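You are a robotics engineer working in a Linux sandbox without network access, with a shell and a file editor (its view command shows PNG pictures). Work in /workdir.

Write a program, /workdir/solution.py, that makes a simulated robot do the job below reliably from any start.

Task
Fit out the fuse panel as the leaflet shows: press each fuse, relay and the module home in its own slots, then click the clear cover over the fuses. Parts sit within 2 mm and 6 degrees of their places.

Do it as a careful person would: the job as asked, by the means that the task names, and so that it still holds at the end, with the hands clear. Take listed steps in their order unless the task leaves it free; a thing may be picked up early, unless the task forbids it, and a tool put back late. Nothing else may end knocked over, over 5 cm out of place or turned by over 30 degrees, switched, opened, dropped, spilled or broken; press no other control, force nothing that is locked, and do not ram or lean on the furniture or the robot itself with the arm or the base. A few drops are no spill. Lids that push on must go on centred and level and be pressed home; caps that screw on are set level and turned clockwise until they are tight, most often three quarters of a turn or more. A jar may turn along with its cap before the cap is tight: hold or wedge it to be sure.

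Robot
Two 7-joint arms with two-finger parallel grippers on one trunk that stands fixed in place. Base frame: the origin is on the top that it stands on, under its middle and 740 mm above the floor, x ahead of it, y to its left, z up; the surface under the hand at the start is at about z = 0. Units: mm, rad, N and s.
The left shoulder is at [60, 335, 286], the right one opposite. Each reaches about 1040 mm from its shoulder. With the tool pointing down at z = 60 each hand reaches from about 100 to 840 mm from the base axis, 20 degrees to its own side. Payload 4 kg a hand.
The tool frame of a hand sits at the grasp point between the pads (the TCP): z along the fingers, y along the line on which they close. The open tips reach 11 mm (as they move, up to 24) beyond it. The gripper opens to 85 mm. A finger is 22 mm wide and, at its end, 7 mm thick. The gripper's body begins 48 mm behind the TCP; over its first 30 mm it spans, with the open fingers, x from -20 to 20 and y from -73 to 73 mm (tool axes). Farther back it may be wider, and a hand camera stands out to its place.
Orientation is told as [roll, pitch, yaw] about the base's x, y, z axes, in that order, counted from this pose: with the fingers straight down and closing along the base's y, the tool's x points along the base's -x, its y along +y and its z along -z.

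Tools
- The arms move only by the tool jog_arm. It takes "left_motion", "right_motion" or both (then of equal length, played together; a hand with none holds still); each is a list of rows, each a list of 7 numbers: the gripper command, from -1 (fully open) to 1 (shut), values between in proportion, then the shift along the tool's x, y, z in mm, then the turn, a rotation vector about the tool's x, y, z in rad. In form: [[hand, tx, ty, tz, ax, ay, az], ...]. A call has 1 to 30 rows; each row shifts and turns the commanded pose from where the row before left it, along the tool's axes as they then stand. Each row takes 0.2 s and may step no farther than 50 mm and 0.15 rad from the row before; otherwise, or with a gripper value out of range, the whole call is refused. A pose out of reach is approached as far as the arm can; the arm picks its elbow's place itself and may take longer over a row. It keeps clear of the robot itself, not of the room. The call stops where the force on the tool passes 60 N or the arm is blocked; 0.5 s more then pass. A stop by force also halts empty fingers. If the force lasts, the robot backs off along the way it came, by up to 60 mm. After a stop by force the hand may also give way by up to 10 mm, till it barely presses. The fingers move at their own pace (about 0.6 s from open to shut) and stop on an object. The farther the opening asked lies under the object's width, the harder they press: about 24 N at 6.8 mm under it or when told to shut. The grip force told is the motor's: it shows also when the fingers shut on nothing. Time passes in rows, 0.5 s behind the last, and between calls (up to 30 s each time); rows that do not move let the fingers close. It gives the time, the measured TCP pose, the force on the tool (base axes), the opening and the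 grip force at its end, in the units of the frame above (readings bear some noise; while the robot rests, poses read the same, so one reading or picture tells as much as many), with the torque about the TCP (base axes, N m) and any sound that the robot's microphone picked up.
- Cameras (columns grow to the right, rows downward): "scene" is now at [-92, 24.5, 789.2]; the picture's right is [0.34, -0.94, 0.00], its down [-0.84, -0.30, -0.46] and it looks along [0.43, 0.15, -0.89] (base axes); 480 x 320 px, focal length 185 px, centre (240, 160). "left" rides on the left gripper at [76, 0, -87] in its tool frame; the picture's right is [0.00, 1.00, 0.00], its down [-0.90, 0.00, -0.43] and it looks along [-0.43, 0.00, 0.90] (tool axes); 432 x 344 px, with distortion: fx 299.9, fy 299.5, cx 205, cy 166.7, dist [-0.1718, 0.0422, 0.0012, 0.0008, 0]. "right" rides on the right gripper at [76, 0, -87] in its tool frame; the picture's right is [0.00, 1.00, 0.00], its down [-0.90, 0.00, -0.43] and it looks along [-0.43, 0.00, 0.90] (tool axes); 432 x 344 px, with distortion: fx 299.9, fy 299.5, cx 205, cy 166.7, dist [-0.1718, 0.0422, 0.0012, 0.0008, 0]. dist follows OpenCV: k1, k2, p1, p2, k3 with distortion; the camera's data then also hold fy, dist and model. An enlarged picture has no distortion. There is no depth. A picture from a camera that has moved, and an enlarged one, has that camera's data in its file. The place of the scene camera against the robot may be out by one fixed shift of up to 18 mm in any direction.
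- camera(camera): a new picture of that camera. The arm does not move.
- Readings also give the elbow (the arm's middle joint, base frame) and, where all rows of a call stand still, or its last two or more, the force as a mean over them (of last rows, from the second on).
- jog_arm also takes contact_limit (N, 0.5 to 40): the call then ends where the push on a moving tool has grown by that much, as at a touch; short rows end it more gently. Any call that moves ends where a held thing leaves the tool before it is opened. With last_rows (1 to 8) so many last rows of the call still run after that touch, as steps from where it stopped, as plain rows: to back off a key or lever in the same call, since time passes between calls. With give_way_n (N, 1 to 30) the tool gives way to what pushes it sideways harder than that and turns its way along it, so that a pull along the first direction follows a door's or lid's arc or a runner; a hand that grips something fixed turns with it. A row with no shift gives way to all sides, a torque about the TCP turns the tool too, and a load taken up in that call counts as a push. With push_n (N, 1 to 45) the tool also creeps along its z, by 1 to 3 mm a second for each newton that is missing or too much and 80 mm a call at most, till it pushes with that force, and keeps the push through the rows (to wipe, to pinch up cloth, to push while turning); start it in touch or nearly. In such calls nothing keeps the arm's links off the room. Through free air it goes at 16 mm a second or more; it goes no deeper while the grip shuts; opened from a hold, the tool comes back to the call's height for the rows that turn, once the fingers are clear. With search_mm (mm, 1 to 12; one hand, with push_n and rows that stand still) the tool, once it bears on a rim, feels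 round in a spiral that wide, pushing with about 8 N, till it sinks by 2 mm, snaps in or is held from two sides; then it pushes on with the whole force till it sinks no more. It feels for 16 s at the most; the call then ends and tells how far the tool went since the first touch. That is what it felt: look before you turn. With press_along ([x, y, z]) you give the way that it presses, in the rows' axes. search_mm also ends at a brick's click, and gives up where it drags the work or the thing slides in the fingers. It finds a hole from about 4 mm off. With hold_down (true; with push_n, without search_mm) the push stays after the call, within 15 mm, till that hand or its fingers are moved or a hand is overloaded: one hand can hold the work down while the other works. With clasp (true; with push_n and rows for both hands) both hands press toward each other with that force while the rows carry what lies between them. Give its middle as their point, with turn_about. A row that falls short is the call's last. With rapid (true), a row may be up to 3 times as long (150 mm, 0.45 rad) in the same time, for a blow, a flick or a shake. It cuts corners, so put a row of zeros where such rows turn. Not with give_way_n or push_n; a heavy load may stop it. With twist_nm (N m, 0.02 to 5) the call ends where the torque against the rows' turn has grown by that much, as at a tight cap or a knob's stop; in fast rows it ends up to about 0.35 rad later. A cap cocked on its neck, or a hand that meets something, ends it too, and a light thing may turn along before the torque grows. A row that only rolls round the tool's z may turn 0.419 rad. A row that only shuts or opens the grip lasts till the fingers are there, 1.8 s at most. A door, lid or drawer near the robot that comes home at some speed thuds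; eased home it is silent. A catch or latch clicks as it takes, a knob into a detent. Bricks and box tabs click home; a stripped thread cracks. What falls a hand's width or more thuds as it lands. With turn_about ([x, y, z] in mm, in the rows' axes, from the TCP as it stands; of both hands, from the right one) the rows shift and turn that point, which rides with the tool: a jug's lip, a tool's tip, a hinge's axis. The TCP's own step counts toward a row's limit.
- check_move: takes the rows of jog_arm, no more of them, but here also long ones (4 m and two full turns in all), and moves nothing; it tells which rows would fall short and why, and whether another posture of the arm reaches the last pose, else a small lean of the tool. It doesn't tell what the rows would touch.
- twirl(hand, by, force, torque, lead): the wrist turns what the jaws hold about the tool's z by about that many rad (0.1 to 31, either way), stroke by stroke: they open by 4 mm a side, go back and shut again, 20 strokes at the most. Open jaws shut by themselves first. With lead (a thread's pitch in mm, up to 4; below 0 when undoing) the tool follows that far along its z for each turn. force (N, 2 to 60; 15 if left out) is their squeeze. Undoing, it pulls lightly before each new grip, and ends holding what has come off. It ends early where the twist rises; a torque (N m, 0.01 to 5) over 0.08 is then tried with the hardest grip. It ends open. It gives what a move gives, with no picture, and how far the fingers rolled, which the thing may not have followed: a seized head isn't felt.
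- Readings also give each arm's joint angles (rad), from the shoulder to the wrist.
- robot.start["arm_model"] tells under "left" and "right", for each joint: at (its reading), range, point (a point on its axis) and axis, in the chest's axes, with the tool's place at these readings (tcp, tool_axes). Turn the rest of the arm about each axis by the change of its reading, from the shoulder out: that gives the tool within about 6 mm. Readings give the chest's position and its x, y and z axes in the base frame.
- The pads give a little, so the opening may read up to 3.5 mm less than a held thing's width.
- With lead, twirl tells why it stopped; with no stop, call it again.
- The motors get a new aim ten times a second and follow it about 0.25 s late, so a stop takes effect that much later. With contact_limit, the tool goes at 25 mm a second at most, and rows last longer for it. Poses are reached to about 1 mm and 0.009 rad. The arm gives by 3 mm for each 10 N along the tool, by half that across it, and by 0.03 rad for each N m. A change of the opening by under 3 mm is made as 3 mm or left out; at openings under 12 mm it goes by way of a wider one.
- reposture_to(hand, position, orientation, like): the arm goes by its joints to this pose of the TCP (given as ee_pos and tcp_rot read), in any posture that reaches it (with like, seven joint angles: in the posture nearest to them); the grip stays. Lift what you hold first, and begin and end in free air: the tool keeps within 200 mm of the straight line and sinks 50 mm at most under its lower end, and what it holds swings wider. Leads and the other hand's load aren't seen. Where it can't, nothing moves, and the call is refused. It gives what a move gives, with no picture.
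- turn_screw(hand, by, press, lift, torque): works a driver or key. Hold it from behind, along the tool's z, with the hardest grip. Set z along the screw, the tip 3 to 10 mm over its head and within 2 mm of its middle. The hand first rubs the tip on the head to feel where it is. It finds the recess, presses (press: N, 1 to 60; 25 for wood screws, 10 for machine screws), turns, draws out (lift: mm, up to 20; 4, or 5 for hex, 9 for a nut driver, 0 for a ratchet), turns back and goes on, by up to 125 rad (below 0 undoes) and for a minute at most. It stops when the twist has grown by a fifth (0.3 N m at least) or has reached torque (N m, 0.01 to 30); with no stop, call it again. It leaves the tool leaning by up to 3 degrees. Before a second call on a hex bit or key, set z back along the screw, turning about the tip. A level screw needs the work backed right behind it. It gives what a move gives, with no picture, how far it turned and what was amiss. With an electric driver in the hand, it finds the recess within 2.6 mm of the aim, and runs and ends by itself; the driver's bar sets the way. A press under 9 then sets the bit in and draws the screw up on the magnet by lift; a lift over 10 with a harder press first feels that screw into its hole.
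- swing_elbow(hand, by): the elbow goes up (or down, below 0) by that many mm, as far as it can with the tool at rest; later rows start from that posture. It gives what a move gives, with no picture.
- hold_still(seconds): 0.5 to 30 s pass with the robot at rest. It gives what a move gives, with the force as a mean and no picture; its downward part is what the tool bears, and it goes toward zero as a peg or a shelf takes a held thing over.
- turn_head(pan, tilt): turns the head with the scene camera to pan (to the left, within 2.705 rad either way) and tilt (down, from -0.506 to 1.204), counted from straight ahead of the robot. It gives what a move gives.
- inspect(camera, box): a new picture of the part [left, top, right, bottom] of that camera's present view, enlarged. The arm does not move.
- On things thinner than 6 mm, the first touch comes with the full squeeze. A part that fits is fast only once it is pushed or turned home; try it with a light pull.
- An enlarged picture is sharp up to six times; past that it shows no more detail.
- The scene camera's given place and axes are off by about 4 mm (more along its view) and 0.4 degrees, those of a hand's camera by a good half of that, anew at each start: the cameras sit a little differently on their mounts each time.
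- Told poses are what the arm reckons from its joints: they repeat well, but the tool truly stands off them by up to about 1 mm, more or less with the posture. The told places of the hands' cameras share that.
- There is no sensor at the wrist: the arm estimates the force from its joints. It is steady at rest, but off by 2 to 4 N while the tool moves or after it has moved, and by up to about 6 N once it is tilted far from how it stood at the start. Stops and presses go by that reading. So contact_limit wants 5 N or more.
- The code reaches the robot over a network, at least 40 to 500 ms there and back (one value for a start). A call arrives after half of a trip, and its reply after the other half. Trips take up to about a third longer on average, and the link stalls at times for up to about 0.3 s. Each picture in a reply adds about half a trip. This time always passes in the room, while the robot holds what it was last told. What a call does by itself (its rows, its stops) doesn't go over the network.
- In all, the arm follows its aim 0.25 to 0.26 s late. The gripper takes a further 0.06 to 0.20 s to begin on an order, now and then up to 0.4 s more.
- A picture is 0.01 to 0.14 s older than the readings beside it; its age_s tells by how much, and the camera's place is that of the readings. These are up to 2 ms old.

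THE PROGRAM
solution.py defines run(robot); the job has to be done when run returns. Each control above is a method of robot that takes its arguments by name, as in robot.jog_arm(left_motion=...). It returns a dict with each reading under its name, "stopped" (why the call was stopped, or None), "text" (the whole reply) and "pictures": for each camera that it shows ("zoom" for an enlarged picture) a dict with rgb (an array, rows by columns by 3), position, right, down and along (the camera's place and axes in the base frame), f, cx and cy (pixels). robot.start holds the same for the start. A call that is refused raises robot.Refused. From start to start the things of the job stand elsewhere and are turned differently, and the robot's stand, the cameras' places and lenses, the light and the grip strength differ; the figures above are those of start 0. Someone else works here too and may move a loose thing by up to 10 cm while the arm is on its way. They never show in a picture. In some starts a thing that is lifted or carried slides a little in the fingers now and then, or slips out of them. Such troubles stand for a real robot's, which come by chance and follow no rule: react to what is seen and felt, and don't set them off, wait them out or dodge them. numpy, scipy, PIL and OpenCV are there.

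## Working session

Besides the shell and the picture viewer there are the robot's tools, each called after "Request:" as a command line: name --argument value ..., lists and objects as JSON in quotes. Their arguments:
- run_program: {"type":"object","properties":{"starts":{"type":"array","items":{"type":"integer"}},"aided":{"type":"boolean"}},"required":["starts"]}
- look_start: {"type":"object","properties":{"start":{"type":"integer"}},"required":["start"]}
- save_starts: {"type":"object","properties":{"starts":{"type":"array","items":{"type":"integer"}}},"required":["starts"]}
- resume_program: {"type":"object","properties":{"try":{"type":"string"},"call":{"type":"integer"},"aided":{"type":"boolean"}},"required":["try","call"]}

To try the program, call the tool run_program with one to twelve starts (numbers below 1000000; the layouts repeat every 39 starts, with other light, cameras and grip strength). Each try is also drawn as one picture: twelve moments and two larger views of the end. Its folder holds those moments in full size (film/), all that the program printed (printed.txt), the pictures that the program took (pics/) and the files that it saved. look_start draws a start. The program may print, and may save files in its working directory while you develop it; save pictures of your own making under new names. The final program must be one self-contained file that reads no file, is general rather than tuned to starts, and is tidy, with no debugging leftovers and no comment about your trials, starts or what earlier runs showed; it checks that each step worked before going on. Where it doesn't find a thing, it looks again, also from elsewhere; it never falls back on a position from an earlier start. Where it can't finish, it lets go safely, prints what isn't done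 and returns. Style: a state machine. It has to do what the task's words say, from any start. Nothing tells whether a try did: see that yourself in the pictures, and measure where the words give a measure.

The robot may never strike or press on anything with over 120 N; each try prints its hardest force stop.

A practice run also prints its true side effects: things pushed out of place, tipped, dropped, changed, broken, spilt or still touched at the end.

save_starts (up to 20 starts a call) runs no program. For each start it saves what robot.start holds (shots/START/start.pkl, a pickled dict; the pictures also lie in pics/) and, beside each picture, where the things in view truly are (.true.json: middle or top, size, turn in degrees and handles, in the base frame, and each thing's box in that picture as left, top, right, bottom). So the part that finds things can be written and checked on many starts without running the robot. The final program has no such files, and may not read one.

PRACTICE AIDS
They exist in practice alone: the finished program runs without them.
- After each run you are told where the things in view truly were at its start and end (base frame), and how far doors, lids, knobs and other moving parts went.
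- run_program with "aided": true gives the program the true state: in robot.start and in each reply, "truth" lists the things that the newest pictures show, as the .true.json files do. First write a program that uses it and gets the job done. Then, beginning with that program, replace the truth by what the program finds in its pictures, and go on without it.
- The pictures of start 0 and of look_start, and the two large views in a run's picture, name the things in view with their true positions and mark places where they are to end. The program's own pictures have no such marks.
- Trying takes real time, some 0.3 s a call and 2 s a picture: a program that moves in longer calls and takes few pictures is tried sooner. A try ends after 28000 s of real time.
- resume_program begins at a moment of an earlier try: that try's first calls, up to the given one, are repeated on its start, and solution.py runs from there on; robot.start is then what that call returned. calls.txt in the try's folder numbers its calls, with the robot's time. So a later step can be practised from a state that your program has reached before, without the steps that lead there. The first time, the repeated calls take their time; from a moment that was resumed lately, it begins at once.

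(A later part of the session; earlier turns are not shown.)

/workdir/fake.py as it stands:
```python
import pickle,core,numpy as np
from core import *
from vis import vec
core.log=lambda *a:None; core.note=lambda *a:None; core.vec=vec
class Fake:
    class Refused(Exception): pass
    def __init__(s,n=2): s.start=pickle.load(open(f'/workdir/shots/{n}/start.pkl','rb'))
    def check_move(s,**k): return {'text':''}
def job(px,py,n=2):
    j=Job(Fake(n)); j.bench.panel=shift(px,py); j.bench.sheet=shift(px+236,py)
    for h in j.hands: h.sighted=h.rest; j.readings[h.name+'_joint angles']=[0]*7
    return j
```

```bash
cd /workdir && cat src/85_pick.py
```

```text
    # ------------------------------------------------------------------------------------------------------ picking

    def seatings(self, hand, held):
        """The part's poses in its seat that the hand reaches while holding it so, the handiest first."""
        seats = [self.seat @ flip for flip in self.kind.flips]
        seats = [seat for seat in seats
                 if all(hand.spans(shift(z=height) @ seat @ inverse(held), 4) for height in (0, self.kind.reach + 45))]
        return sorted(seats, key=lambda seat: abs(hand.bearings(seat @ inverse(held))[3]))

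    def can_plug(self, hand):
        grips = [plug_grip(self.kind, np.eye(4), self.kind.plug_cover, X, lean) for lean in PLUG_LEANS]
        return any(self.seatings(hand, inverse(grip)) for grip in grips)

    def plug_lean(self, taker, held):
        """The least lean of the taker's grip with which it reaches the seat, for a part that the giver holds so."""
        for lean in PLUG_LEANS:
            grip = plug_grip(self.kind, held, self.kind.plug_cover, -taker.side * Z, lean)
            seats = self.seatings(taker, inverse(grip) @ held)
            if seats and (not lean or abs(taker.bearings(seats[0] @ inverse(held) @ grip)[3]) < 2.4):
                return lean
        return None

    def effort(self, hand, grasp, thing):
        """What it takes a hand to carry a grasp through to its purpose; None if it can't."""
        held = inverse(grasp.tool) @ thing.pose
        if not hand.spans(grasp.tool) or grasp.purpose == PLUG and not self.seatings(hand, held):
            return None
        lean = self.plug_lean(self.other(hand), held) if grasp.purpose == OFFER else 0
        return None if lean is None else grasp.cost + hand.strain(grasp.tool) ** 2 + 4 * abs(lean)

    def approach(self):
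        """Chooses a grasp and goes to just above it."""
        options = [(self.effort(hand, grasp, thing), hand, grasp, thing) for thing in self.wanted()
                   for grasp in self.bench.grasps(thing) for hand in self.hands]
        options = [option for option in options if option[0] is not None]
        for _, hand, grasp, thing in sorted(options, key=lambda option: option[0]):
            if not grasp.fit_in(thing, self.bench.obstacles(thing.place, thing)):
                continue
            if any(np.dot(apart(grasp.tool, tool), (1, 20)) < 5 for tool in self.failed_grasps):
                continue
            self.park(self.other(hand))
            hand.asked_opening = min(85, max(grasp.opening + 14, 40))
            route = self.way(hand, grasp.tool @ shift(z=-70), grasp.tool)
            if route:
                self.thing, self.grasp, self.holder, self.last_seen = thing, grasp, hand, thing.place
                log("grasp", hand.name, grasp.purpose, grasp.cost, grasp.width, grasp.opening, grasp.share)
                hand.travel(route)
                return self.pick
        self.thing = self.wanted()[0]
        self.last_seen, self.failed_grasps = self.thing.place, []
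        raise Setback("there is no way to take the part")

    def look_closely(self, hand, thing):
        """Measures a loose part anew; tells whether it lies about as it was thought to."""
        kind, before = thing.kind, thing.pose
        view = hand.look(apply(before, kind.shape.middle), kind.radius + 10, self.bench.obstacles(thing.place, thing))
        tilt = 0.04 if np.abs(before[2, :3]).max() > 0.99 else 0.2
        fit = search(kind.shape, [view], rolled(kind, before), 7, (3, 3, 2, tilt, tilt, 0.1))[0]
        if fit.score < 0.7:
            footing = self.bench.footing(kind, view, thing.place)
            fit = max([fit] + [recognise(kind, view, footing, odd) for odd in (False, True)], key=lambda fit: fit.merit)
        note("above", fit, view, kind.shape, before)
        if fit.score < 0.45:
            self.false_finds.append(thing)
            raise Setback("the part is no longer there")
        thing.pose = self.bench.settled(kind, fit.pose, view.eye)
        return apart(thing.pose, before, kind.centre)[0] < 9 and thing.pose[:3, 2] @ before[:3, 2] > 0.95

    def pick(self):
        thing, hand, planned = self.thing, self.holder, self.grasp
        if hand.move(planned.tool @ shift(z=-28 - thing.kind.radius / 3), pace=5, contact_limit=8):
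            self.failed_grasps.append(planned.tool)
            raise Setback("the hand met something")
        as_thought = self.look_closely(hand, thing)
        alike = [grasp for grasp in self.bench.grasps(thing)
                 if (grasp.purpose, grasp.width) == (planned.purpose, planned.width)]
        grasp = min(alike, key=lambda grasp: np.dot(apart(grasp.tool, planned.tool), (1, 40)), default=None)
        if not as_thought or not grasp or not grasp.fit_in(thing, self.bench.obstacles(thing.place, thing)):
            hand.move(hand.pose @ shift(z=-30))
            return self.choose
        earlier, self.failed_grasps = self.failed_grasps, self.failed_grasps + [planned.tool, grasp.tool]
        hand.grip(grasp.opening)
        hand.move(grasp.tool @ shift(z=-28))
        hand.move(grasp.tool @ shift(z=-6), pace=4, contact_limit=8)
        if grasp.purpose == DRAG:
            self.grasp = grasp
            return self.drag
        if apart(hand.pose, grasp.tool)[0] < 8:
            hand.move(grasp.tool, pace=2, contact_limit=8)
        if apart(hand.pose, grasp.tool)[0] > (6.5 if earlier else 2.5):
            raise Setback("the fingers met something")
        hand.grip(0)
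        log("width", hand.opening, hand.force, self.readings[hand.name + "_finger_force"], vec(inverse(grasp.tool) @ hand.pose)[:3], hand.joints)
        if not max(grasp.width - 3.5, 2.5) < hand.opening < grasp.width + 2:
            self.false_finds += [thing] * (hand.opening < 2.5)
            hand.grip(grasp.opening)
            raise Setback("the fingers did not shut on the part")
        self.held = pinched(thing.kind, inverse(hand.pose) @ thing.pose)
        self.bench.loose.remove(thing)
        self.thing, self.failed_grasps = None, earlier
        if hand.move(shift(z=15) @ hand.pose, shift(z=15) @ hand.pose @ shift(z=-35), pace=10) or not hand.is_holding:
            raise Setback("the part did not come up with the hand")
        return {PLUG: self.show, OFFER: self.hand_over, FETCH: self.put_down}[grasp.purpose]

    def drag(self):
        """Presses lightly on the part with the fingertips and draws it into the open."""
        thing, hand, tool = self.thing, self.holder, self.grasp.tool
        obstacles = self.bench.obstacles(thing.place, thing)
        for way in self.bench.ways_out(thing, self.grasp.off_centre):
            tools = subdivided([tool, pose(way) @ tool], 5)
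            if hand.spans(tools[-1]) and all(clearance(whole_hand_shape(0), on, obstacles) > 0.8 for on in tools):
                log("drag", way)
                hand.move(shift(z=-4) @ tool, pace=2, contact_limit=5)
                hand.jog([np.zeros(6)] * 3 + rows_through(subdivided([tool, tools[-1]], 3)), push_n=8,
                         press_along=[float(value) for value in -tool[2, :3]])
                hand.move(shift(z=45) @ hand.pose, pace=10)
                self.bench.loose.remove(thing)
                self.last_seen = thing.place + way
                return self.choose
        raise Setback("there is no room to drag the part")

    def put_down(self):
        """Lays the held part on a free piece of bench, where it can be taken in a better way."""
        hand, kind = self.holder, self.kind
        self.park(self.other(hand))
        fit = self.fit_in_hand([self.own_view()], self.held)
        self.held = fit.pose if fit.score > 0.5 else self.held
        lean, _ = laying_down(kind, self.held)
        outline = np.vstack([apply(self.held, kind.shape.corners), hand.shape.corners])
        keeps_on = self.can_plug(hand if kind is COVER else self.other(hand))
        places = self.bench.free_places([hand] if keeps_on else self.hands)
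        for share, place, roll in itertools.product((1, 0.6, 0), places[:40:4], (0, 1, -1, 2, -2, 3)):
            tool = pointing_down((0, 0, 0), heading_of(place - hand.shoulder) + roll) @ turn(lean, share)
            middle = apply(tool @ self.held, kind.centre)
            tool = pose(place - (*middle[:2], apply(tool, outline)[:, 2].min())) @ tool
            room = clearance(whole_hand_shape(round(hand.opening + 10)), shift(z=8) @ tool, self.bench.obstacles(place))
            route = room > 3 and self.way(hand, shift(z=40) @ tool, tool)
            if route:
                hand.travel(route)
                if hand.move(shift(z=8) @ tool, pace=5, contact_limit=8):
                    hand.move(shift(z=45) @ tool, pace=10)
                    self.bench.taken_places.append(place)
                    return self.put_down
                hand.move(shift(z=-1) @ tool, pace=2, contact_limit=5)
                hand.grip(min(85, hand.opening + 12))
                hand.move(hand.pose @ shift(z=-45), pace=10)
                self.last_seen = place
                return self.choose
        raise Setback("there is no free place for the part")

    # ------------------------------------------------------------------------------------------------- handing over

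    def own_view(self):
        return self.holder.look_in_hand(apply(self.held, self.kind.shape.middle), self.kind.radius + 8)

    def fit_in_hand(self, views, guess):
        """The held part's pose in the tool's frame, also where it has slid or turned between the fingers."""
        kind, spread = self.kind, (3, 0.1, 3, 0.003, 0.2, 0.003)
        guess = pinched(kind, guess)
        fit = refine(kind.shape, views, guess, spread, 1.5)
        if fit.score < 0.7:
            middle = apply(guess, kind.shape.middle)
            sight = unit(middle - views[0].eye)
            guesses = [pinched(kind, pose(middle + sight * depth) @ turn(Y, angle) @ pose(-middle) @ guess)
                       for angle in np.arange(-4, 5) * 0.13 for depth in (-4, 0, 4)]
            fits = search(kind.shape, views, guesses, 10, (3, 0.5, 3, 0.003, 0.2, 0.003), sight, keep=4)
            fit = max(fit, refine(kind.shape, views, pinched(kind, fits[0].pose), spread, 1.0),
                      key=lambda fit: fit.merit)
        return fit

    def measure_held(self, views):
        """Takes the held part's pose, and the turn that its contacts show, from views in the holder's frame."""
        kind, fit = self.kind, self.fit_in_hand(views, self.held)
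        if len(kind.rolls) > 1:
            fits = [refine(kind.shape, views, guess, (1, 0.1, 1, 0.003, 0.03, 0.003), 1.5)
                    for guess in rolled(kind, fit.pose)]
            log("rolls", np.array([f.key_score for f in fits]))
            fit = max(fits, key=lambda fit: fit.merit)
        colours = {colour_of(view, kind, fit.pose) for view in views[::-1]}
        note(f"held {self.holder.name} {'/'.join(map(str, colours))} {np.round(LAST, 2)}", fit, views[0], kind.shape, self.held)
        if fit.score < 0.4:
            raise Setback("the part can't be made out in the fingers")
        self.held = fit.pose
        if fit.score > 0.6 and colours & colours_of(kind) & HUES.keys() and self.step.colour not in colours:
            raise Setback("the part in the fingers has another colour")

    def watch_held(self, giver, taker):
        """Measures the held part with both cameras, once each has seen where the other hand's pads really are.
        Returns the taker's pose in the giver's frame."""
        kind, lens = self.kind, inverse(giver.mount)
        middle = apply(self.holder.pose @ self.held, kind.shape.middle)
        tips = apply(taker.pose, Z * (tip_depth(taker.opening) - 8))
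        from_giver = giver.look_in_hand(apply(inverse(giver.pose), (middle + tips) / 2),
                                        kind.radius + 8 + length(middle - tips) / 3)
        from_taker = taker.look_in_hand(apply(inverse(taker.pose), middle), kind.radius + 10)
        between = inverse(giver.pose) @ taker.pose
        part = [(kind.shape, lens @ (between if self.holder is taker else np.eye(4)) @ self.held)]
        view = from_giver.moved(lens, part)
        fit = refine(taker.looks, [view], lens @ between, (1.5, 1.5, 0.02, 0.001, 0.001, 0.002), 2.5)
        note("taker pads", fit, view, pad_shape(taker.opening), lens @ between)
        between = giver.mount @ fit.pose if fit.score > 0.4 else between
        if self.holder is giver:
            view = from_taker.moved(lens @ between, part)
            fit = refine(giver.looks, [view], lens, (0.2, 0.2, 1.5, 0.001, 0.001, 0.002), 2.0)
            note("giver pads", fit, view, pad_shape(giver.opening), lens)
            between = inverse(fit.pose) @ lens @ between if fit.score > 0.35 else between
        into = np.eye(4) if self.holder is giver else inverse(between)
        self.measure_held([from_giver.moved(into, [(taker.looks, into @ between)]),
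                           from_taker.moved(into @ between, [(giver.looks, into)])])
        if self.holder is taker:
            self.own_fit = refine(kind.shape, [from_taker], self.held, (1, 0.1, 1, 0.003, 0.02, 0.003), 1.5)
            note(f"own ref c={self.own_fit.cross_score:.2f}", self.own_fit, from_taker, kind.shape, self.held)
        return between

    def offering_pose(self, giver):
        """The hands meet at a right angle, both leaning back a little, which keeps their wrists well bent."""
        place = apply(self.bench.panel, MEETING_PLACE + 14 * giver.side * Y)
        return pose(place) @ turn(Y, 0.4) @ frame((0, 0, 0), (0, giver.side, -1), (0, -giver.side, -1))

    def hand_over(self):
        giver, kind = self.holder, self.kind
        taker = self.other(giver)
        closing, lean = giver.side * Z, self.plug_lean(taker, self.held) or 0
        askew = heading_of(plug_grip(kind, self.held, kind.plug_cover, closing, lean)[:3, 2])
        self.send(giver, self.offering_pose(giver) @ turn(Z, -askew))
        self.measure_held([self.own_view()])
        if abs(self.held[2, 2]) > 0.5:
            raise Setback("the part has turned in the fingers")
        most_cover = kind.plug_cover + 4 * abs(lean)
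        grip = giver.pose @ plug_grip(kind, self.held, most_cover, closing, lean)
        taker.asked_opening = kind.size[0] + 20
        self.send(taker, grip @ shift(z=-90))
        taker.move(grip @ shift(z=-most_cover - 7), pace=20)
        log("meet", lean, giver.joints, taker.joints)
        between = self.watch_held(giver, taker)
        for cover in np.arange(most_cover, 0.75 * most_cover, -0.2):
            grip = plug_grip(kind, self.held, cover, closing, lean)
            if clearance(hand_shape(round(kind.size[0])), grip, [(giver.shape, np.eye(4))]) > 1.2:
                break
        else:
            raise Setback("too little of the part stands out of the fingers")
        taker.asked_opening = kind.size[0] + 12
        taker.move(taker.pose @ inverse(between) @ grip, pace=4, contact_limit=8)
        taker.grip(0)
        log("taken", cover, taker.opening, taker.force, giver.force)
        if not taker.is_holding or not kind.size[0] - 3.5 < taker.opening < kind.size[0] + 2.5:
            raise Setback("the other hand did not shut on the part")
        giver.grip(giver.opening + 14)
        self.holder, self.held = taker, inverse(grip) @ self.held
        giver.asked_opening = min(85, giver.asked_opening + 20)
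        giver.move(giver.pose @ shift(z=-32), pace=12)
        return self.measure

    def show(self):
        """Brings a part that is held by its top before the other hand's camera."""
        hand, kind = self.holder, self.kind
        watcher = self.other(hand)
        post = self.offering_pose(watcher)
        tips = post @ frame((kind.plug_cover - kind.height - 5, 0, 20), watcher.side * Y, X)
        self.send(hand, tips @ shift(z=-tip_depth(hand.opening)))
        watcher.asked_opening = 85
        self.send(watcher, post @ shift(z=-90))
        watcher.move(post @ shift(z=-25 - kind.size[0] / 2), pace=20)
        return self.measure

    def measure(self):
        watcher = self.other(self.holder)
        if not self.holder.is_holding:
            raise Setback("the part has left the fingers")
        self.watch_held(watcher, self.holder)
        watcher.move(watcher.pose @ shift(z=-60))
        self.park(watcher)
        return self.plug
```

```bash
cd /workdir && cat src/70_grasp.py && cat cov.py
```

```text
# -------------------------------------------------------------------------------------------------- choosing a grasp

PLUG, OFFER, FETCH, DRAG = "plug", "offer", "fetch", "drag"
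TIP_TRIM, LEAST_CLEARANCE = 2.0, 1.2
MOST_LEAN, TOPPLING = 0.85, 1.25
PLUG_LEANS = (0, 0.25, -0.25, 0.4, -0.4)


class Grasp:
    """A way to take a part: to plug it in as it is held, to offer it to the other hand, or only to fetch it."""

    def __init__(self, purpose, tool, width, handle, back, cost):
        self.purpose, self.tool, self.width, self.cost = purpose, tool, width, cost
        self.handle, self.back, self.opening = handle, back, 0.0
        self.off_centre = np.zeros(3)

    @property
    def share(self):
        """How much of the piece that is gripped lies between the pads."""
        inside = apply(inverse(self.tool), self.handle)
        return ((np.abs(inside[:, 0]) < PAD_HALF - 0.3) & (inside[:, 2] < tip_depth(self.width) - 1)).mean()

    def fit_in(self, thing, obstacles):
        """Draws the hand back and narrows it till it touches nothing else; tells whether a hold is left."""
        if self.purpose == DRAG:
            return clearance(whole_hand_shape(0), self.tool, obstacles) >= LEAST_CLEARANCE
        while self.share >= 0.22:
            room = clearance(whole_hand_shape(round(self.width), TIP_TRIM), self.tool, obstacles)
            for play in (12, 7, 4.5) if room >= LEAST_CLEARANCE else ():
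                room = clearance(whole_hand_shape(round(self.width + play), TIP_TRIM), self.tool,
                                 obstacles + [(thing.kind.shape, thing.pose)])
                if room >= LEAST_CLEARANCE:
                    self.opening = self.width + play
                    return True
            self.tool = pose(self.back * np.clip(LEAST_CLEARANCE + 0.05 - room, 0.3, 2)) @ self.tool
        return False


def grasps_of(thing):
    """All the ways to take a part, whatever stands round it."""
    kind, where = thing.kind, thing.pose
    upright = where[2, 2] > 0.8
    if kind is FLASHER and abs(where[2, 2]) < 0.7:
        where = where @ turn(Z, heading_of(where[2, :2]))
    size = RIB_SIZE if kind is COVER and upright else kind.size
    centre = Z * (kind.height - size[2] / 2)
    axes, found = where[:3, :3].T, []
    for closing, facing in itertools.product(range(3), (1, -1)):
        down = max({0, 1, 2} - {closing}, key=lambda index: abs(axes[index, 2]))
        side = 3 - closing - down
        contacts = kind.reach * (closing == 2)
        width = size[closing] + contacts
        if abs(axes[closing, 2]) > 0.5 or width > 70:
            continue
        square = frame(apply(where, centre - Z * contacts / 2), facing * axes[side],
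                       -np.sign(axes[down, 2]) * axes[down])
        depth, handle = min(size[down] / 2 + 1.5, 9), apply(where, centre + CELLS * size)
        if kind is FLASHER and side == 2:
            handle = apply(square, CELLS * (kind.height, kind.size[0], 4) + 2.5 * Z)
        leans = (0, 0.3, -0.3, 0.6, -0.55, 0.8, 1.1) + (-0.75,) * (kind is COVER)
        ways = [(FETCH, along * size[side], depth, lean, 5 + 2 * abs(along) + 6 * (contacts > 0) + width / 50)
                for along in ((0, 0.5, -0.5, 0.9, -0.9) if kind is FUSE else (0, 0.3, -0.3)) for lean in leans]
        any_side = kind in (RELAY, FLASHER)
        if upright and (closing == 0 or any_side):
            ways += [(PLUG, 0, kind.plug_cover - size[2] / 2 + 3 * abs(lean), lean, 0) for lean in PLUG_LEANS]
        if side == 2 and facing == -1 and kind is not COVER and (closing == 1 or any_side):
            along = kind.height / 2 - kind.pick_cover + PAD_HALF
            ways += [(OFFER, along, depth, lean, 1) for lean in ((0,) if kind is FUSE else (0, 0.2, -0.2))]
        for purpose, along, depth, lean, cost in ways:
            tool = square @ shift(along, 0, depth) @ fingertip(width, lean)
            if tool[2, 2] < (-0.4 if purpose == FETCH else -0.7):
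                awry = laying_down(kind, inverse(tool) @ where)[1] if purpose == FETCH else 0
                cost += 3 * abs(lean) + 2 * (lean < -0.5 or lean > 0.7) + 5 * awry
                if kind is COVER and not upright:
                    handle = apply(square @ shift(along), CELLS * (30, width, size[down]))
                    cost += 8 * awry
                found.append(Grasp(purpose, tool, width, handle, -square[:3, 2], cost))
    return found


def socket_grasps(panel):
    """The ways to take a fuse by its ends with the fingertips on the panel, however it leans in the socket."""
    mouth, width = panel @ pose(WIDE_SOCKET), FUSE.size[1]
    handle = apply(mouth, 3 * (CELLS + Z))
    return [Grasp(FETCH, mouth @ frame(-0.7 * Z, side, -Z) @ shift(along) @ fingertip(width, 0), width, handle, Z, cost)
            for side in (X, -X) for along, cost in ((0, -3), (6, -2), (-6, -2))]


def drags_of(thing):
    """The ways to set the shut fingertips on a part, to drag it out of a tight place."""
    body = apply(thing.pose, thing.kind.centre + CELLS * thing.kind.size / 0.9)
    found = []
    for heading, lean, along in itertools.product(np.arange(12) * PI / 6, (0, 0.3, 0.6, 0.85, 1.1, -0.5), (0, 1, -1)):
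        place = thing.place + along * (3.5 if lean else 9) * toward(heading)
        place[2] = body[length(body[:, :2] - place[:2]) < (6 if lean else 11), 2].max(initial=thing.place[2])
        tool = pointing_down(place, heading) @ fingertip(0, lean, 50)
        found.append(Grasp(DRAG, tool, 0, body, Z, 9 + abs(lean) + 3 * (lean > 0.7) + abs(along)))
        found[-1].off_centre = (place - thing.place) * bool(lean)
    return found


def laying_down(kind, held):
    """The turn of the tool, from pointing down, that brings a held part nearest to its usual resting pose, and the
    angle that is still missing then. The tool can't lean as far toward its camera as away from it, and leans farther
    when it holds the cover high up. A cover that can't be turned till it topples the right way is laid on its back."""
    ups = [Z, -Z] if kind is COVER else [X, -X] + [Y, -Y] * (kind is RELAY)
    if kind is FLASHER:
        ups = [side * unit((held[2, :3] + 1e-3 * held[0, :3]) * (1, 1, 0)) for side in (1, -1)]
    most = MOST_LEAN + 0.5 * (kind is COVER and held[2, 2] > 0 and apply(held, kind.centre)[2] > 25)
    options = []
    for side in ups:
        up = held[:3, :3] @ side
        angle, axis = np.arccos(np.clip(-up[2], -1, 1)), unit(np.cross(up, -Z) + 1e-6 * Y)
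        lean = min(angle, most + 0.3 * min(axis[1], 0))
        options.append((axis * lean, angle - lean + TOPPLING * (side[2] < 0)))
    return min(options, key=lambda option: option[1] + 0.1 * length(option[0]))


def pinched(kind, held):
    """The nearest pose in which a part sits square and centred between the pads."""
    across = held[1, :3]
    square = np.where(np.abs(across) == np.abs(across).max(), across, 0)
    if kind is FLASHER and not square[2]:
        square = across * (1, 1, 0)
    middle = apply(held, kind.shape.middle)
    return pose(middle * (1, 0, 1)) @ turn(np.cross(held[:3, :3] @ unit(square), Y), 1) @ pose(-middle) @ held


def plug_grip(kind, part, cover, closing, lean):
    """The tool's pose with the fingers over the top `cover` mm of a part, closing as near along `closing` as the
    part's sides allow."""
    sides = {RELAY: (X, Y, -X, -Y), FLASHER: (closing @ part[:3, :3] * (1, 1, 0),)}.get(kind, (X, -X))
    side = max((part[:3, :3] @ unit(side) for side in sides), key=lambda side: side @ closing)
    square = frame(apply(part, Z * (kind.height - cover)), np.cross(side, -part[:3, 2]), -part[:3, 2])
    return square @ fingertip(kind.size[0], lean)
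from fake import *
j=job(224,88); j.step=LEAFLET[11]; j.bench.fitted=list(LEAFLET[:11])
def rest(att,x,y): return shift(x,y,-apply(att,COVER.shape.corners)[:,2].min())@att
for name,w in [('free',rest(turn(Z,a)@turn(Y,PI-0.42),380,200)) for a in (0,1,2)]+[('26',pose((356.59,2.02,32.09))@turn(np.radians([50.73,-147.88,9.63]),1)),('end',rest(turn(X,PI/2),380,200)),('side',rest(turn(Y,PI/2),380,200))]:
    t=Thing(COVER,'grey',w); j.bench.loose=[t]
    o=sorted([(j.effort(h,g,t),i,h,g) for i,g in enumerate(j.bench.grasps(t)) for h in j.hands if j.effort(h,g,t) is not None],key=lambda o:o[:2]); n=0
    for e,i,h,g in o:
        if g.fit_in(t,j.bench.obstacles(t.place,t)):
            held=inverse(g.tool)@w; l,awry=laying_down(COVER,held)
            print(name,round(e,2),h.name,g.width,g.opening,round(g.share,2),'lean',vec(held)[3:].round(0),'centre',apply(held,COVER.centre).round(0),'put',l.round(2),round(awry,2)); n+=1
            if n>3: break
```

```bash
cd /workdir && cat src/80_job.py src/60_bench.py
```

```text
# ------------------------------------------------------------------------------------------------ the state machine

MOST_ROUNDS, MOST_VAIN_SEARCHES = 24, 2
HIGH = 320
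QUICK, THOROUGH, LENIENT = range(3)
TILES = sorted(itertools.product((-185, 0, 175), (-300, -100, 100, 300)), key=lambda tile: abs(tile[1] - 40))
OUTER_TILES = list(itertools.product((100, -130), (-500, 520)))


class Job:
    """Each state is a method that returns the next state. A state that finds its step gone wrong raises Setback."""

    def __init__(self, robot):
        self.robot, self.readings = robot, dict(robot.start)
        self.left, self.right = self.hands = [Hand(robot, self.readings, name) for name in ("left", "right")]
        self.bench = Bench()
        self.rounds, self.vain_searches = collections.Counter(), collections.Counter()
        self.setbacks_in_a_row = 0
        self.failed_grasps, self.false_finds = [], []
        self.step = self.thing = self.grasp = self.last_seen = None
        self.holder = self.held = self.own_fit = None
        self.plug_tries = 0

    def run(self):
        state = self.prepare
        while state:
            log("--", state.__name__)
            try:
                state = state()
            except (Setback, self.robot.Refused) as setback:
                print(f"{self.step.name if self.step else 'setting up'}: {setback}")
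                log("SETBACK", self.step and self.step.name, state.__name__, setback)
                self.setbacks_in_a_row += 1
                state = self.recover if self.setbacks_in_a_row < 8 else self.finish

    @property
    def kind(self):
        return self.step.kind

    @property
    def seat(self):
        return self.bench.seat(self.step)

    def other(self, hand):
        return self.right if hand is self.left else self.left

    # ------------------------------------------------------------------------------------------------ getting about

    def way(self, hand, goal, *onward):
        """A clear route to a goal, if the arm can go it and on through the further poses."""
        bench, shape = self.bench, whole_hand_shape(round(hand.asked_opening, -1))
        laden = hand is self.holder and hand.is_holding

        def room(tool):
            return clearance(shape, tool, bench.tall_obstacles)

        def passes_over(tool):
            low = bench.low_obstacles(tool[:3, 3]) + [(BENCH_TOP, shift(z=20))]
            return min(clearance(shape, tool, low), clearance(self.kind.shape, tool @ self.held, low)) > 14

        if all(hand.spans(tool) for tool in (goal, *onward)):
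            needed = min(20, room(hand.pose), room(goal)) - 2
            for height in (75, 95, 115) * laden + (145, 215) * (bench.sheet is not None) + (HIGH,):
                route = hand.route(goal, height)
                tools = subdivided(route[:-1], 30)
                if all(room(tool) > needed and (height > 120 or passes_over(tool)) for tool in tools):
                    if hand.reaches([*route, *onward]):
                        return route
                    log("unreached", height, vec(goal))
        return None

    def send(self, hand, goal):
        route = self.way(hand, goal)
        if not route:
            self.park(hand)
            route = self.way(hand, goal)
        if not route:
            raise Setback(f"the {hand.name} hand has no way to where it is needed")
        hand.travel(route)

    def park(self, hand):
        if not hand.is_at(hand.rest):
            hand.travel(self.way(hand, hand.rest) or hand.route(hand.rest, HIGH))
            hand.untwist()

    def look_over(self, place, radius, turned=0.0):
        """Takes the handiest hand above a place and looks at it; None if no hand gets there."""
        options, obstacles = [], self.bench.tall_obstacles
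        ground = place + rectangle(140, 140, 3)
        for hand, standoff, roll in itertools.product(self.hands, (50, -10, 120), np.arange(-3, 5) * PI / 4):
            heading = heading_of(place - hand.shoulder) + roll
            tool = pointing_down(place + standoff * toward(heading) + 200 * Z, heading)
            hidden = FEET.hides(ground, apply(tool, hand.mount[:3, 3])).sum()
            cost = (0.3 * abs(roll - turned) + 0.02 * abs(standoff - 50) + 0.5 * hidden
                    + apart(hand.pose, tool)[0] / 400)
            if hand.spans(tool, 10):
                options.append((cost, hand, tool))
        for _, hand, tool in sorted(options, key=lambda option: option[0]):
            if clearance(whole_hand_shape(85), tool, obstacles) > 25:
                self.park(self.other(hand))
                hand.asked_opening = 85
                route = self.way(hand, tool)
                if route:
                    hand.travel(route)
                    return hand, hand.look(place, radius, obstacles)
        return None, None

    # ------------------------------------------------------------------------------------------------------ finding

    def prepare(self):
        for hand in self.hands:
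            for heading in (0, 1.2, -1.2):
                hand.travel(hand.route(hand.rest @ turn(Z, heading), HIGH))
                if hand.calibrate():
                    break
            else:
                raise Setback(f"the {hand.name} camera does not make out its fingers")
            self.park(hand)
            log(hand.name, vec(inverse(CAMERA_MOUNT) @ hand.mount))
        return self.find_panel

    def scene_view(self, place=None, radius=None):
        picture = self.robot.camera(camera="scene")["pictures"]["scene"]
        view = View(picture, told_camera(picture))
        if place is not None:
            picture = enlarged(self.robot, "scene", view.project(place), radius / view.pixel_size(place))
        return View(picture, told_camera(picture))

    def find_panel(self):
        """Finds the panel and its leaflet with the head's camera, and measures the panel with a hand's."""
        bench, spread = self.bench, (30, 30, 3, 0.005, 0.005, 0.1)
        for pan in (None, 0.0, 0.6, -0.6):
            if pan is not None:
                self.robot.turn_head(pan=pan, tilt=1.1)
            for place in panel_places(self.scene_view())[:3]:
                view = self.scene_view(place, 170)
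                panel = search(PANEL, [view], [pose(place) @ turn(Z, angle) for angle in (0, 0.1, -0.1)], 45, spread)[0]
                note("scene panel", panel, view, PANEL)
                if panel.score < 0.35:
                    continue
                view = self.scene_view(apply(panel.pose, (340, 0, 130)), 380)
                guesses = [panel.pose @ shift(245, y) @ turn(Z, angle)
                           for y in (-90, 0, 90) for angle in (0, 0.1, -0.1)]
                sheet = search(SHEET, [view], guesses, 70, spread)[0]
                note("sheet", sheet, view, SHEET)
                bench.panel, bench.sheet = panel.pose, sheet.pose
                _, view = self.look_over(panel.pose[:3, 3] * (1, 1, 0), 135)
                guess = pose(panel.pose[:3, 3] * (1, 1, 0)) @ turn(Z, heading_of(panel.pose[:3, 0]))
                close = search(PANEL, [view] if view else [], [guess], 30, (20, 20, 1, 0.003, 0.003, 0.05))[0]
                note("panel", close, view, PANEL)
                if close.score > 0.5 and sheet.score > 0.35:
                    bench.panel, bench.sheet = close.pose, pose((close.pose - panel.pose)[:3, 3]) @ sheet.pose
                    return self.survey
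                for hand in self.hands:
                    self.park(hand)
                bench.panel = bench.sheet = None
        raise Setback("the panel and its leaflet are not to be seen")

    def missing(self, kind):
        """The colours of the parts of a kind that are still to be found."""
        wanted = collections.Counter(step.colour for step in LEAFLET if step.kind is kind)
        return wanted - collections.Counter(thing.colour for thing in self.bench.things if thing.kind is kind)

    def sweep(self, tile, care=QUICK, turned=0.0):
        """Looks over one tile of the bench and adds the parts that it shows to the known ones."""
        bench, thorough = self.bench, care > QUICK
        hand, view = self.look_over(tile, 150, turned)
        for size, contrast, kinds in SPOT_SIZES if hand else ():
            looks = 0
            for place in spots(view, tile, 140, size, contrast / (1 + 1.5 * thorough)):
                colour = colour_at(view, place + CELLS * size / 3)
                likely = [kind for kind in kinds if self.missing(kind)
                          and (thorough or kind is FUSE or colour in self.missing(kind))]
                outside = SURROUNDINGS.clearance(apply(inverse(bench.panel), [place]))[0] < -2
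                if likely and looks < 12 and not outside and not bench.explains(place, colour, view.eye, thorough):
                    looks += 1
                    self.identify(hand, place, likely, care)

    def identify(self, hand, place, kinds, care):
        """Takes a close look at a spot, and notes the part that it turns out to be."""
        bench = self.bench
        doubted = [thing for thing in bench.loose if thing.covers(place, apply(hand.pose, hand.mount[:3, 3]))]
        view = hand.look(place, max(kind.radius for kind in kinds) * 1.3 + 8, bench.obstacles(place, *doubted))
        best = None
        for odd in (False, True)[:1 + (care > QUICK or FUSE in kinds)]:
            for kind in kinds:
                fit = recognise(kind, view, bench.footing(kind, view, place), odd)
                if not best or fit.merit > best[1].merit + 0.05 * odd:
                    best = kind, fit
            if best[1].score > 0.72:
                break
        kind, fit = best
        thing = Thing(kind, colour_of(view, kind, fit.pose), bench.settled(kind, fit.pose, view.eye))
        plain = standing_out(view, kind, fit.pose)
        sure = fit.merit + min(plain, 0.5) > 1.25 or kind is not FUSE and fit.key_score > 0.5 or bench.in_socket(thing)
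        like_fixture = kind is FUSE and thing.colour in ("red", "orange")
        likely = plain > 0.1 and (care == LENIENT or not like_fixture)
        known = bench.explains(thing.place, thing.colour, view.eye, sure)
        in_glare = thing.colour == "white" or thing.colour not in colours_of(kind) and fit.score > 0.75
        if in_glare and care > QUICK and kind is self.kind and fit.key_score > 0.5:
            thing.colour, likely = self.step.colour, True
        misses = sum(false.kind is kind and length(false.place - thing.place) < 6 for false in self.false_finds)
        in_fixture = kind is COVER and clearance(kind.shape, thing.pose, [(FIXTURE, bench.panel)]) < -5
        good = (fit.score > 0.55 and (sure and (misses < 2 or care == LENIENT) or likely and not misses)
                and thing.colour in colours_of(kind) and not known and not in_fixture)
        note(f"{'FOUND' if good else 'no'} {NAMES[kind]} {thing.colour} {np.round(LAST, 2)} p={plain:.2f} {thing.place.round()}", fit, view, kind.shape)
        if good:
            bench.loose = [known for known in bench.loose
                           if known.kind is not kind or length(known.place - thing.place) > kind.radius / 2] + [thing]

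    def survey(self):
        for tile in TILES:
            if any(self.missing(step.kind) for step in LEAFLET):
                self.sweep(apply(self.bench.panel, (*tile, 0)))
        return self.choose

    def wanted(self):
        """The known loose parts that suit the present step."""
        return [thing for thing in self.bench.loose if (thing.kind, thing.colour) == (self.kind, self.step.colour)]

    def seek(self):
        """Looks for the present step's part, from where it was last seen outward, and then more closely."""
        tiles = [apply(self.bench.panel, (*tile, 0)) for tile in TILES + OUTER_TILES]
        if self.last_seen is not None:
            tiles = sorted([self.last_seen * (1, 1, 0), *tiles], key=lambda tile: length(tile - self.last_seen))
        near = [(tile, care, 0) for care in (QUICK, THOROUGH) for tile in tiles[:2] if self.last_seen is not None]
        passes = ((QUICK, 0), (THOROUGH, PI / 2), (LENIENT, -PI / 2))
        for tile, care, turned in near + [(tile, care, turned) for care, turned in passes for tile in tiles]:
            self.sweep(tile, care, turned + self.vain_searches[self.step] * PI / 4)
            if self.wanted():
                return self.approach
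        self.vain_searches[self.step] += 1
        raise Setback("the part is nowhere to be seen")

    def choose(self):
        """Takes up the first open step of the leaflet; the cover goes on only over a full set of fuses."""
        open_steps = [step for step in LEAFLET if step not in self.bench.fitted]
        fuses_in = all(step.kind is not FUSE for step in open_steps)
        steps = [step for step in open_steps if (fuses_in or step.kind is not COVER)
                 and self.rounds[step] < MOST_ROUNDS and self.vain_searches[step] < MOST_VAIN_SEARCHES]
        if not steps:
            return self.finish
        if steps[0] is not self.step:
            self.step, self.last_seen, self.failed_grasps = steps[0], None, []
        log("=====", self.step.name)
        self.rounds[self.step] += 1
        self.thing = self.holder = None
        self.plug_tries = self.setbacks_in_a_row = 0
        return self.approach if self.wanted() else self.seek


# -------------------------------------------------------------------------------------------------------- the bench

MEETING_PLACE = np.array([130.0, 0.0, 95.0])


class Thing:
    """A part as it was last seen."""

    def __init__(self, kind, colour, where):
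        self.kind, self.colour, self.pose = kind, colour, where

    @property
    def place(self):
        return apply(self.pose, self.kind.centre)

    def covers(self, place, eye):
        """Whether a place that is seen from the eye may be a spot on this part."""
        back = inverse(self.pose)
        return self.kind.shape.hides(apply(back, [place + 5 * unit(place - eye)]), apply(back, eye), 2)[0]


class Bench:
    """Where everything is known to be."""

    def __init__(self):
        self.panel = self.sheet = None
        self.loose, self.fitted, self.taken_places = [], [], []

    def seat(self, step):
        return self.panel @ pose(step.seat)

    @property
    def things(self):
        return self.loose + [Thing(step.kind, step.colour, self.seat(step)) for step in self.fitted]

    @property
    def furniture(self):
        found = [(FEET, np.eye(4)), (SURROUNDINGS, self.panel), (SHEET, self.sheet)]
        return [(shape, where) for shape, where in found if where is not None]

    @property
    def tall_obstacles(self):
        return [(BENCH_TOP, np.eye(4))] + self.furniture

    def low_obstacles(self, place, *without):
        return [(FIXTURE, self.panel)] + [(thing.kind.shape, thing.pose) for thing in self.things
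                                          if thing not in without and length(thing.place[:2] - place[:2]) < 130]

    def obstacles(self, place, *without):
        return self.tall_obstacles + self.low_obstacles(place, *without)

    def explains(self, place, colour, eye, doubting):
        """Whether a spot belongs to a known part. In doubt, a loose one counts only if its colour is the same."""
        return any(thing.covers(place, eye) and not (doubting and thing in self.loose and thing.colour != colour)
                   for thing in self.things)

    def in_socket(self, thing):
        """Whether a part is a fuse that has got into the module's wider socket."""
        return thing.kind is FUSE and np.abs(thing.place - apply(self.panel, WIDE_SOCKET)).max() < 9

    def grasps(self, thing):
        found = grasps_of(thing) + (socket_grasps(self.panel) if self.in_socket(thing) else [])
        return found if thing.kind is COVER else found + drags_of(thing)

    def floor(self, kind, points):
        """The height of the highest surface that could bear a kind of part under each point, give or take a few mm."""
        supports = [(FIXTURE, self.panel)] + [(thing.kind.shape, thing.pose) for thing in self.things
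                                              if thing.kind.radius > kind.radius]
        heights, sky = np.zeros(len(points)), 200
        for shape, where in supports:
            enter, leave = shape.crossings(apply(inverse(where), points * (1, 1, 0) + sky * Z), -where[2:3, :3])
            tops = np.where(enter < leave, sky - enter, 0)
            tops[points[:, 2:] < tops - np.clip(0.3 * tops, 3, 7)] = 0
            heights = np.maximum(heights, tops.max(1))
        return heights

    def footing(self, kind, view, place):
        """The point of support of a part that the view shows at a place."""
        rise, levels = kind.size[0] / 2, np.arange(60.0, -1, -1)
        feet = np.array([view.on_level(view.project(place), level + rise) for level in levels]) - rise * Z
        return feet[np.argmax(self.floor(kind, feet) >= levels - 0.5)]

    def settled(self, kind, where, eye):
        """A fitted pose slid along the line of sight till it rests on what lies under it. An upright part is left
        as it is, since its contacts may reach into a hole."""
        if kind.reach and where[2, 2] > 0.75:
            return where
        corners = apply(where, kind.shape.corners)
        gap = (corners[:, 2] - self.floor(kind, corners)).min()
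        sight = apply(where, kind.centre) - eye
        return pose(-sight * gap / sight[2]) @ where if abs(gap) < 4 + length(sight) / 100 else where

    def free_places(self, hands):
        """Places on the bare bench that the hands reach well, the roomiest first."""
        places = apply(self.panel, list(itertools.product(range(-150, 190, 20), range(-340, 341, 20), [8.0])))
        room = np.full(len(places), 55.0)
        for shape, where in self.furniture + [(FIXTURE, self.panel)] + [
                (thing.kind.shape, thing.pose) for thing in self.loose]:
            room = np.minimum(room, shape.clearance(apply(inverse(where), places)))
        for place in self.taken_places:
            room = np.minimum(room, length(places - place) - 50)
        stretch = np.max([np.abs(length(places[:, :2] - hand.shoulder[:2]) - 470) for hand in hands], 0)
        merits = (room - 0.03 * length(places - apply(self.panel, MEETING_PLACE)) - np.maximum(stretch - 170, 0)
                  - np.maximum(130 - FEET.clearance(places), 0))
        return places[np.argsort(-merits)] * (1, 1, 0)

    def ways_out(self, thing, off_centre):
        """The level shifts by which a part can be dragged without running into anything, the roomiest end first.
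        A part that is pressed off its centre tips over when it is drawn to that side."""
        low, corners = self.low_obstacles(thing.place, thing), apply(thing.pose, thing.kind.shape.corners) + 1.5 * Z
        ring = np.array([(thing.kind.radius + gap) * toward(angle) for gap in (0, 8, 16, 24)
                         for angle in np.arange(12) * PI / 6])
        tall, found = self.furniture, []

        def room(points, obstacles):
            return np.min([shape.clearance(apply(inverse(where), points)) for shape, where in obstacles], 0)

        for heading in np.arange(16) * PI / 8:
            for distance in range(5, 81, 5):
                way = distance * toward(heading)
                if room(corners + way, low + tall).min() < min(0, room(corners, low + tall).min()) - 0.3:
                    break
                end = (thing.place + way)[None]
                around = end * (1, 1, 0) + ring + (self.floor(thing.kind, end)[0] + 2) * Z
                crowding = (room(around, low + tall) < 0).mean()
                cost = 100 * crowding - 0.3 * min(room(end, tall)[0], 100) + 0.05 * distance
                found.append((cost + 25 * max(off_centre @ toward(heading), 0), way))
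        return [way for _, way in sorted(found, key=lambda entry: entry[0]) if length(way) > 14]
```

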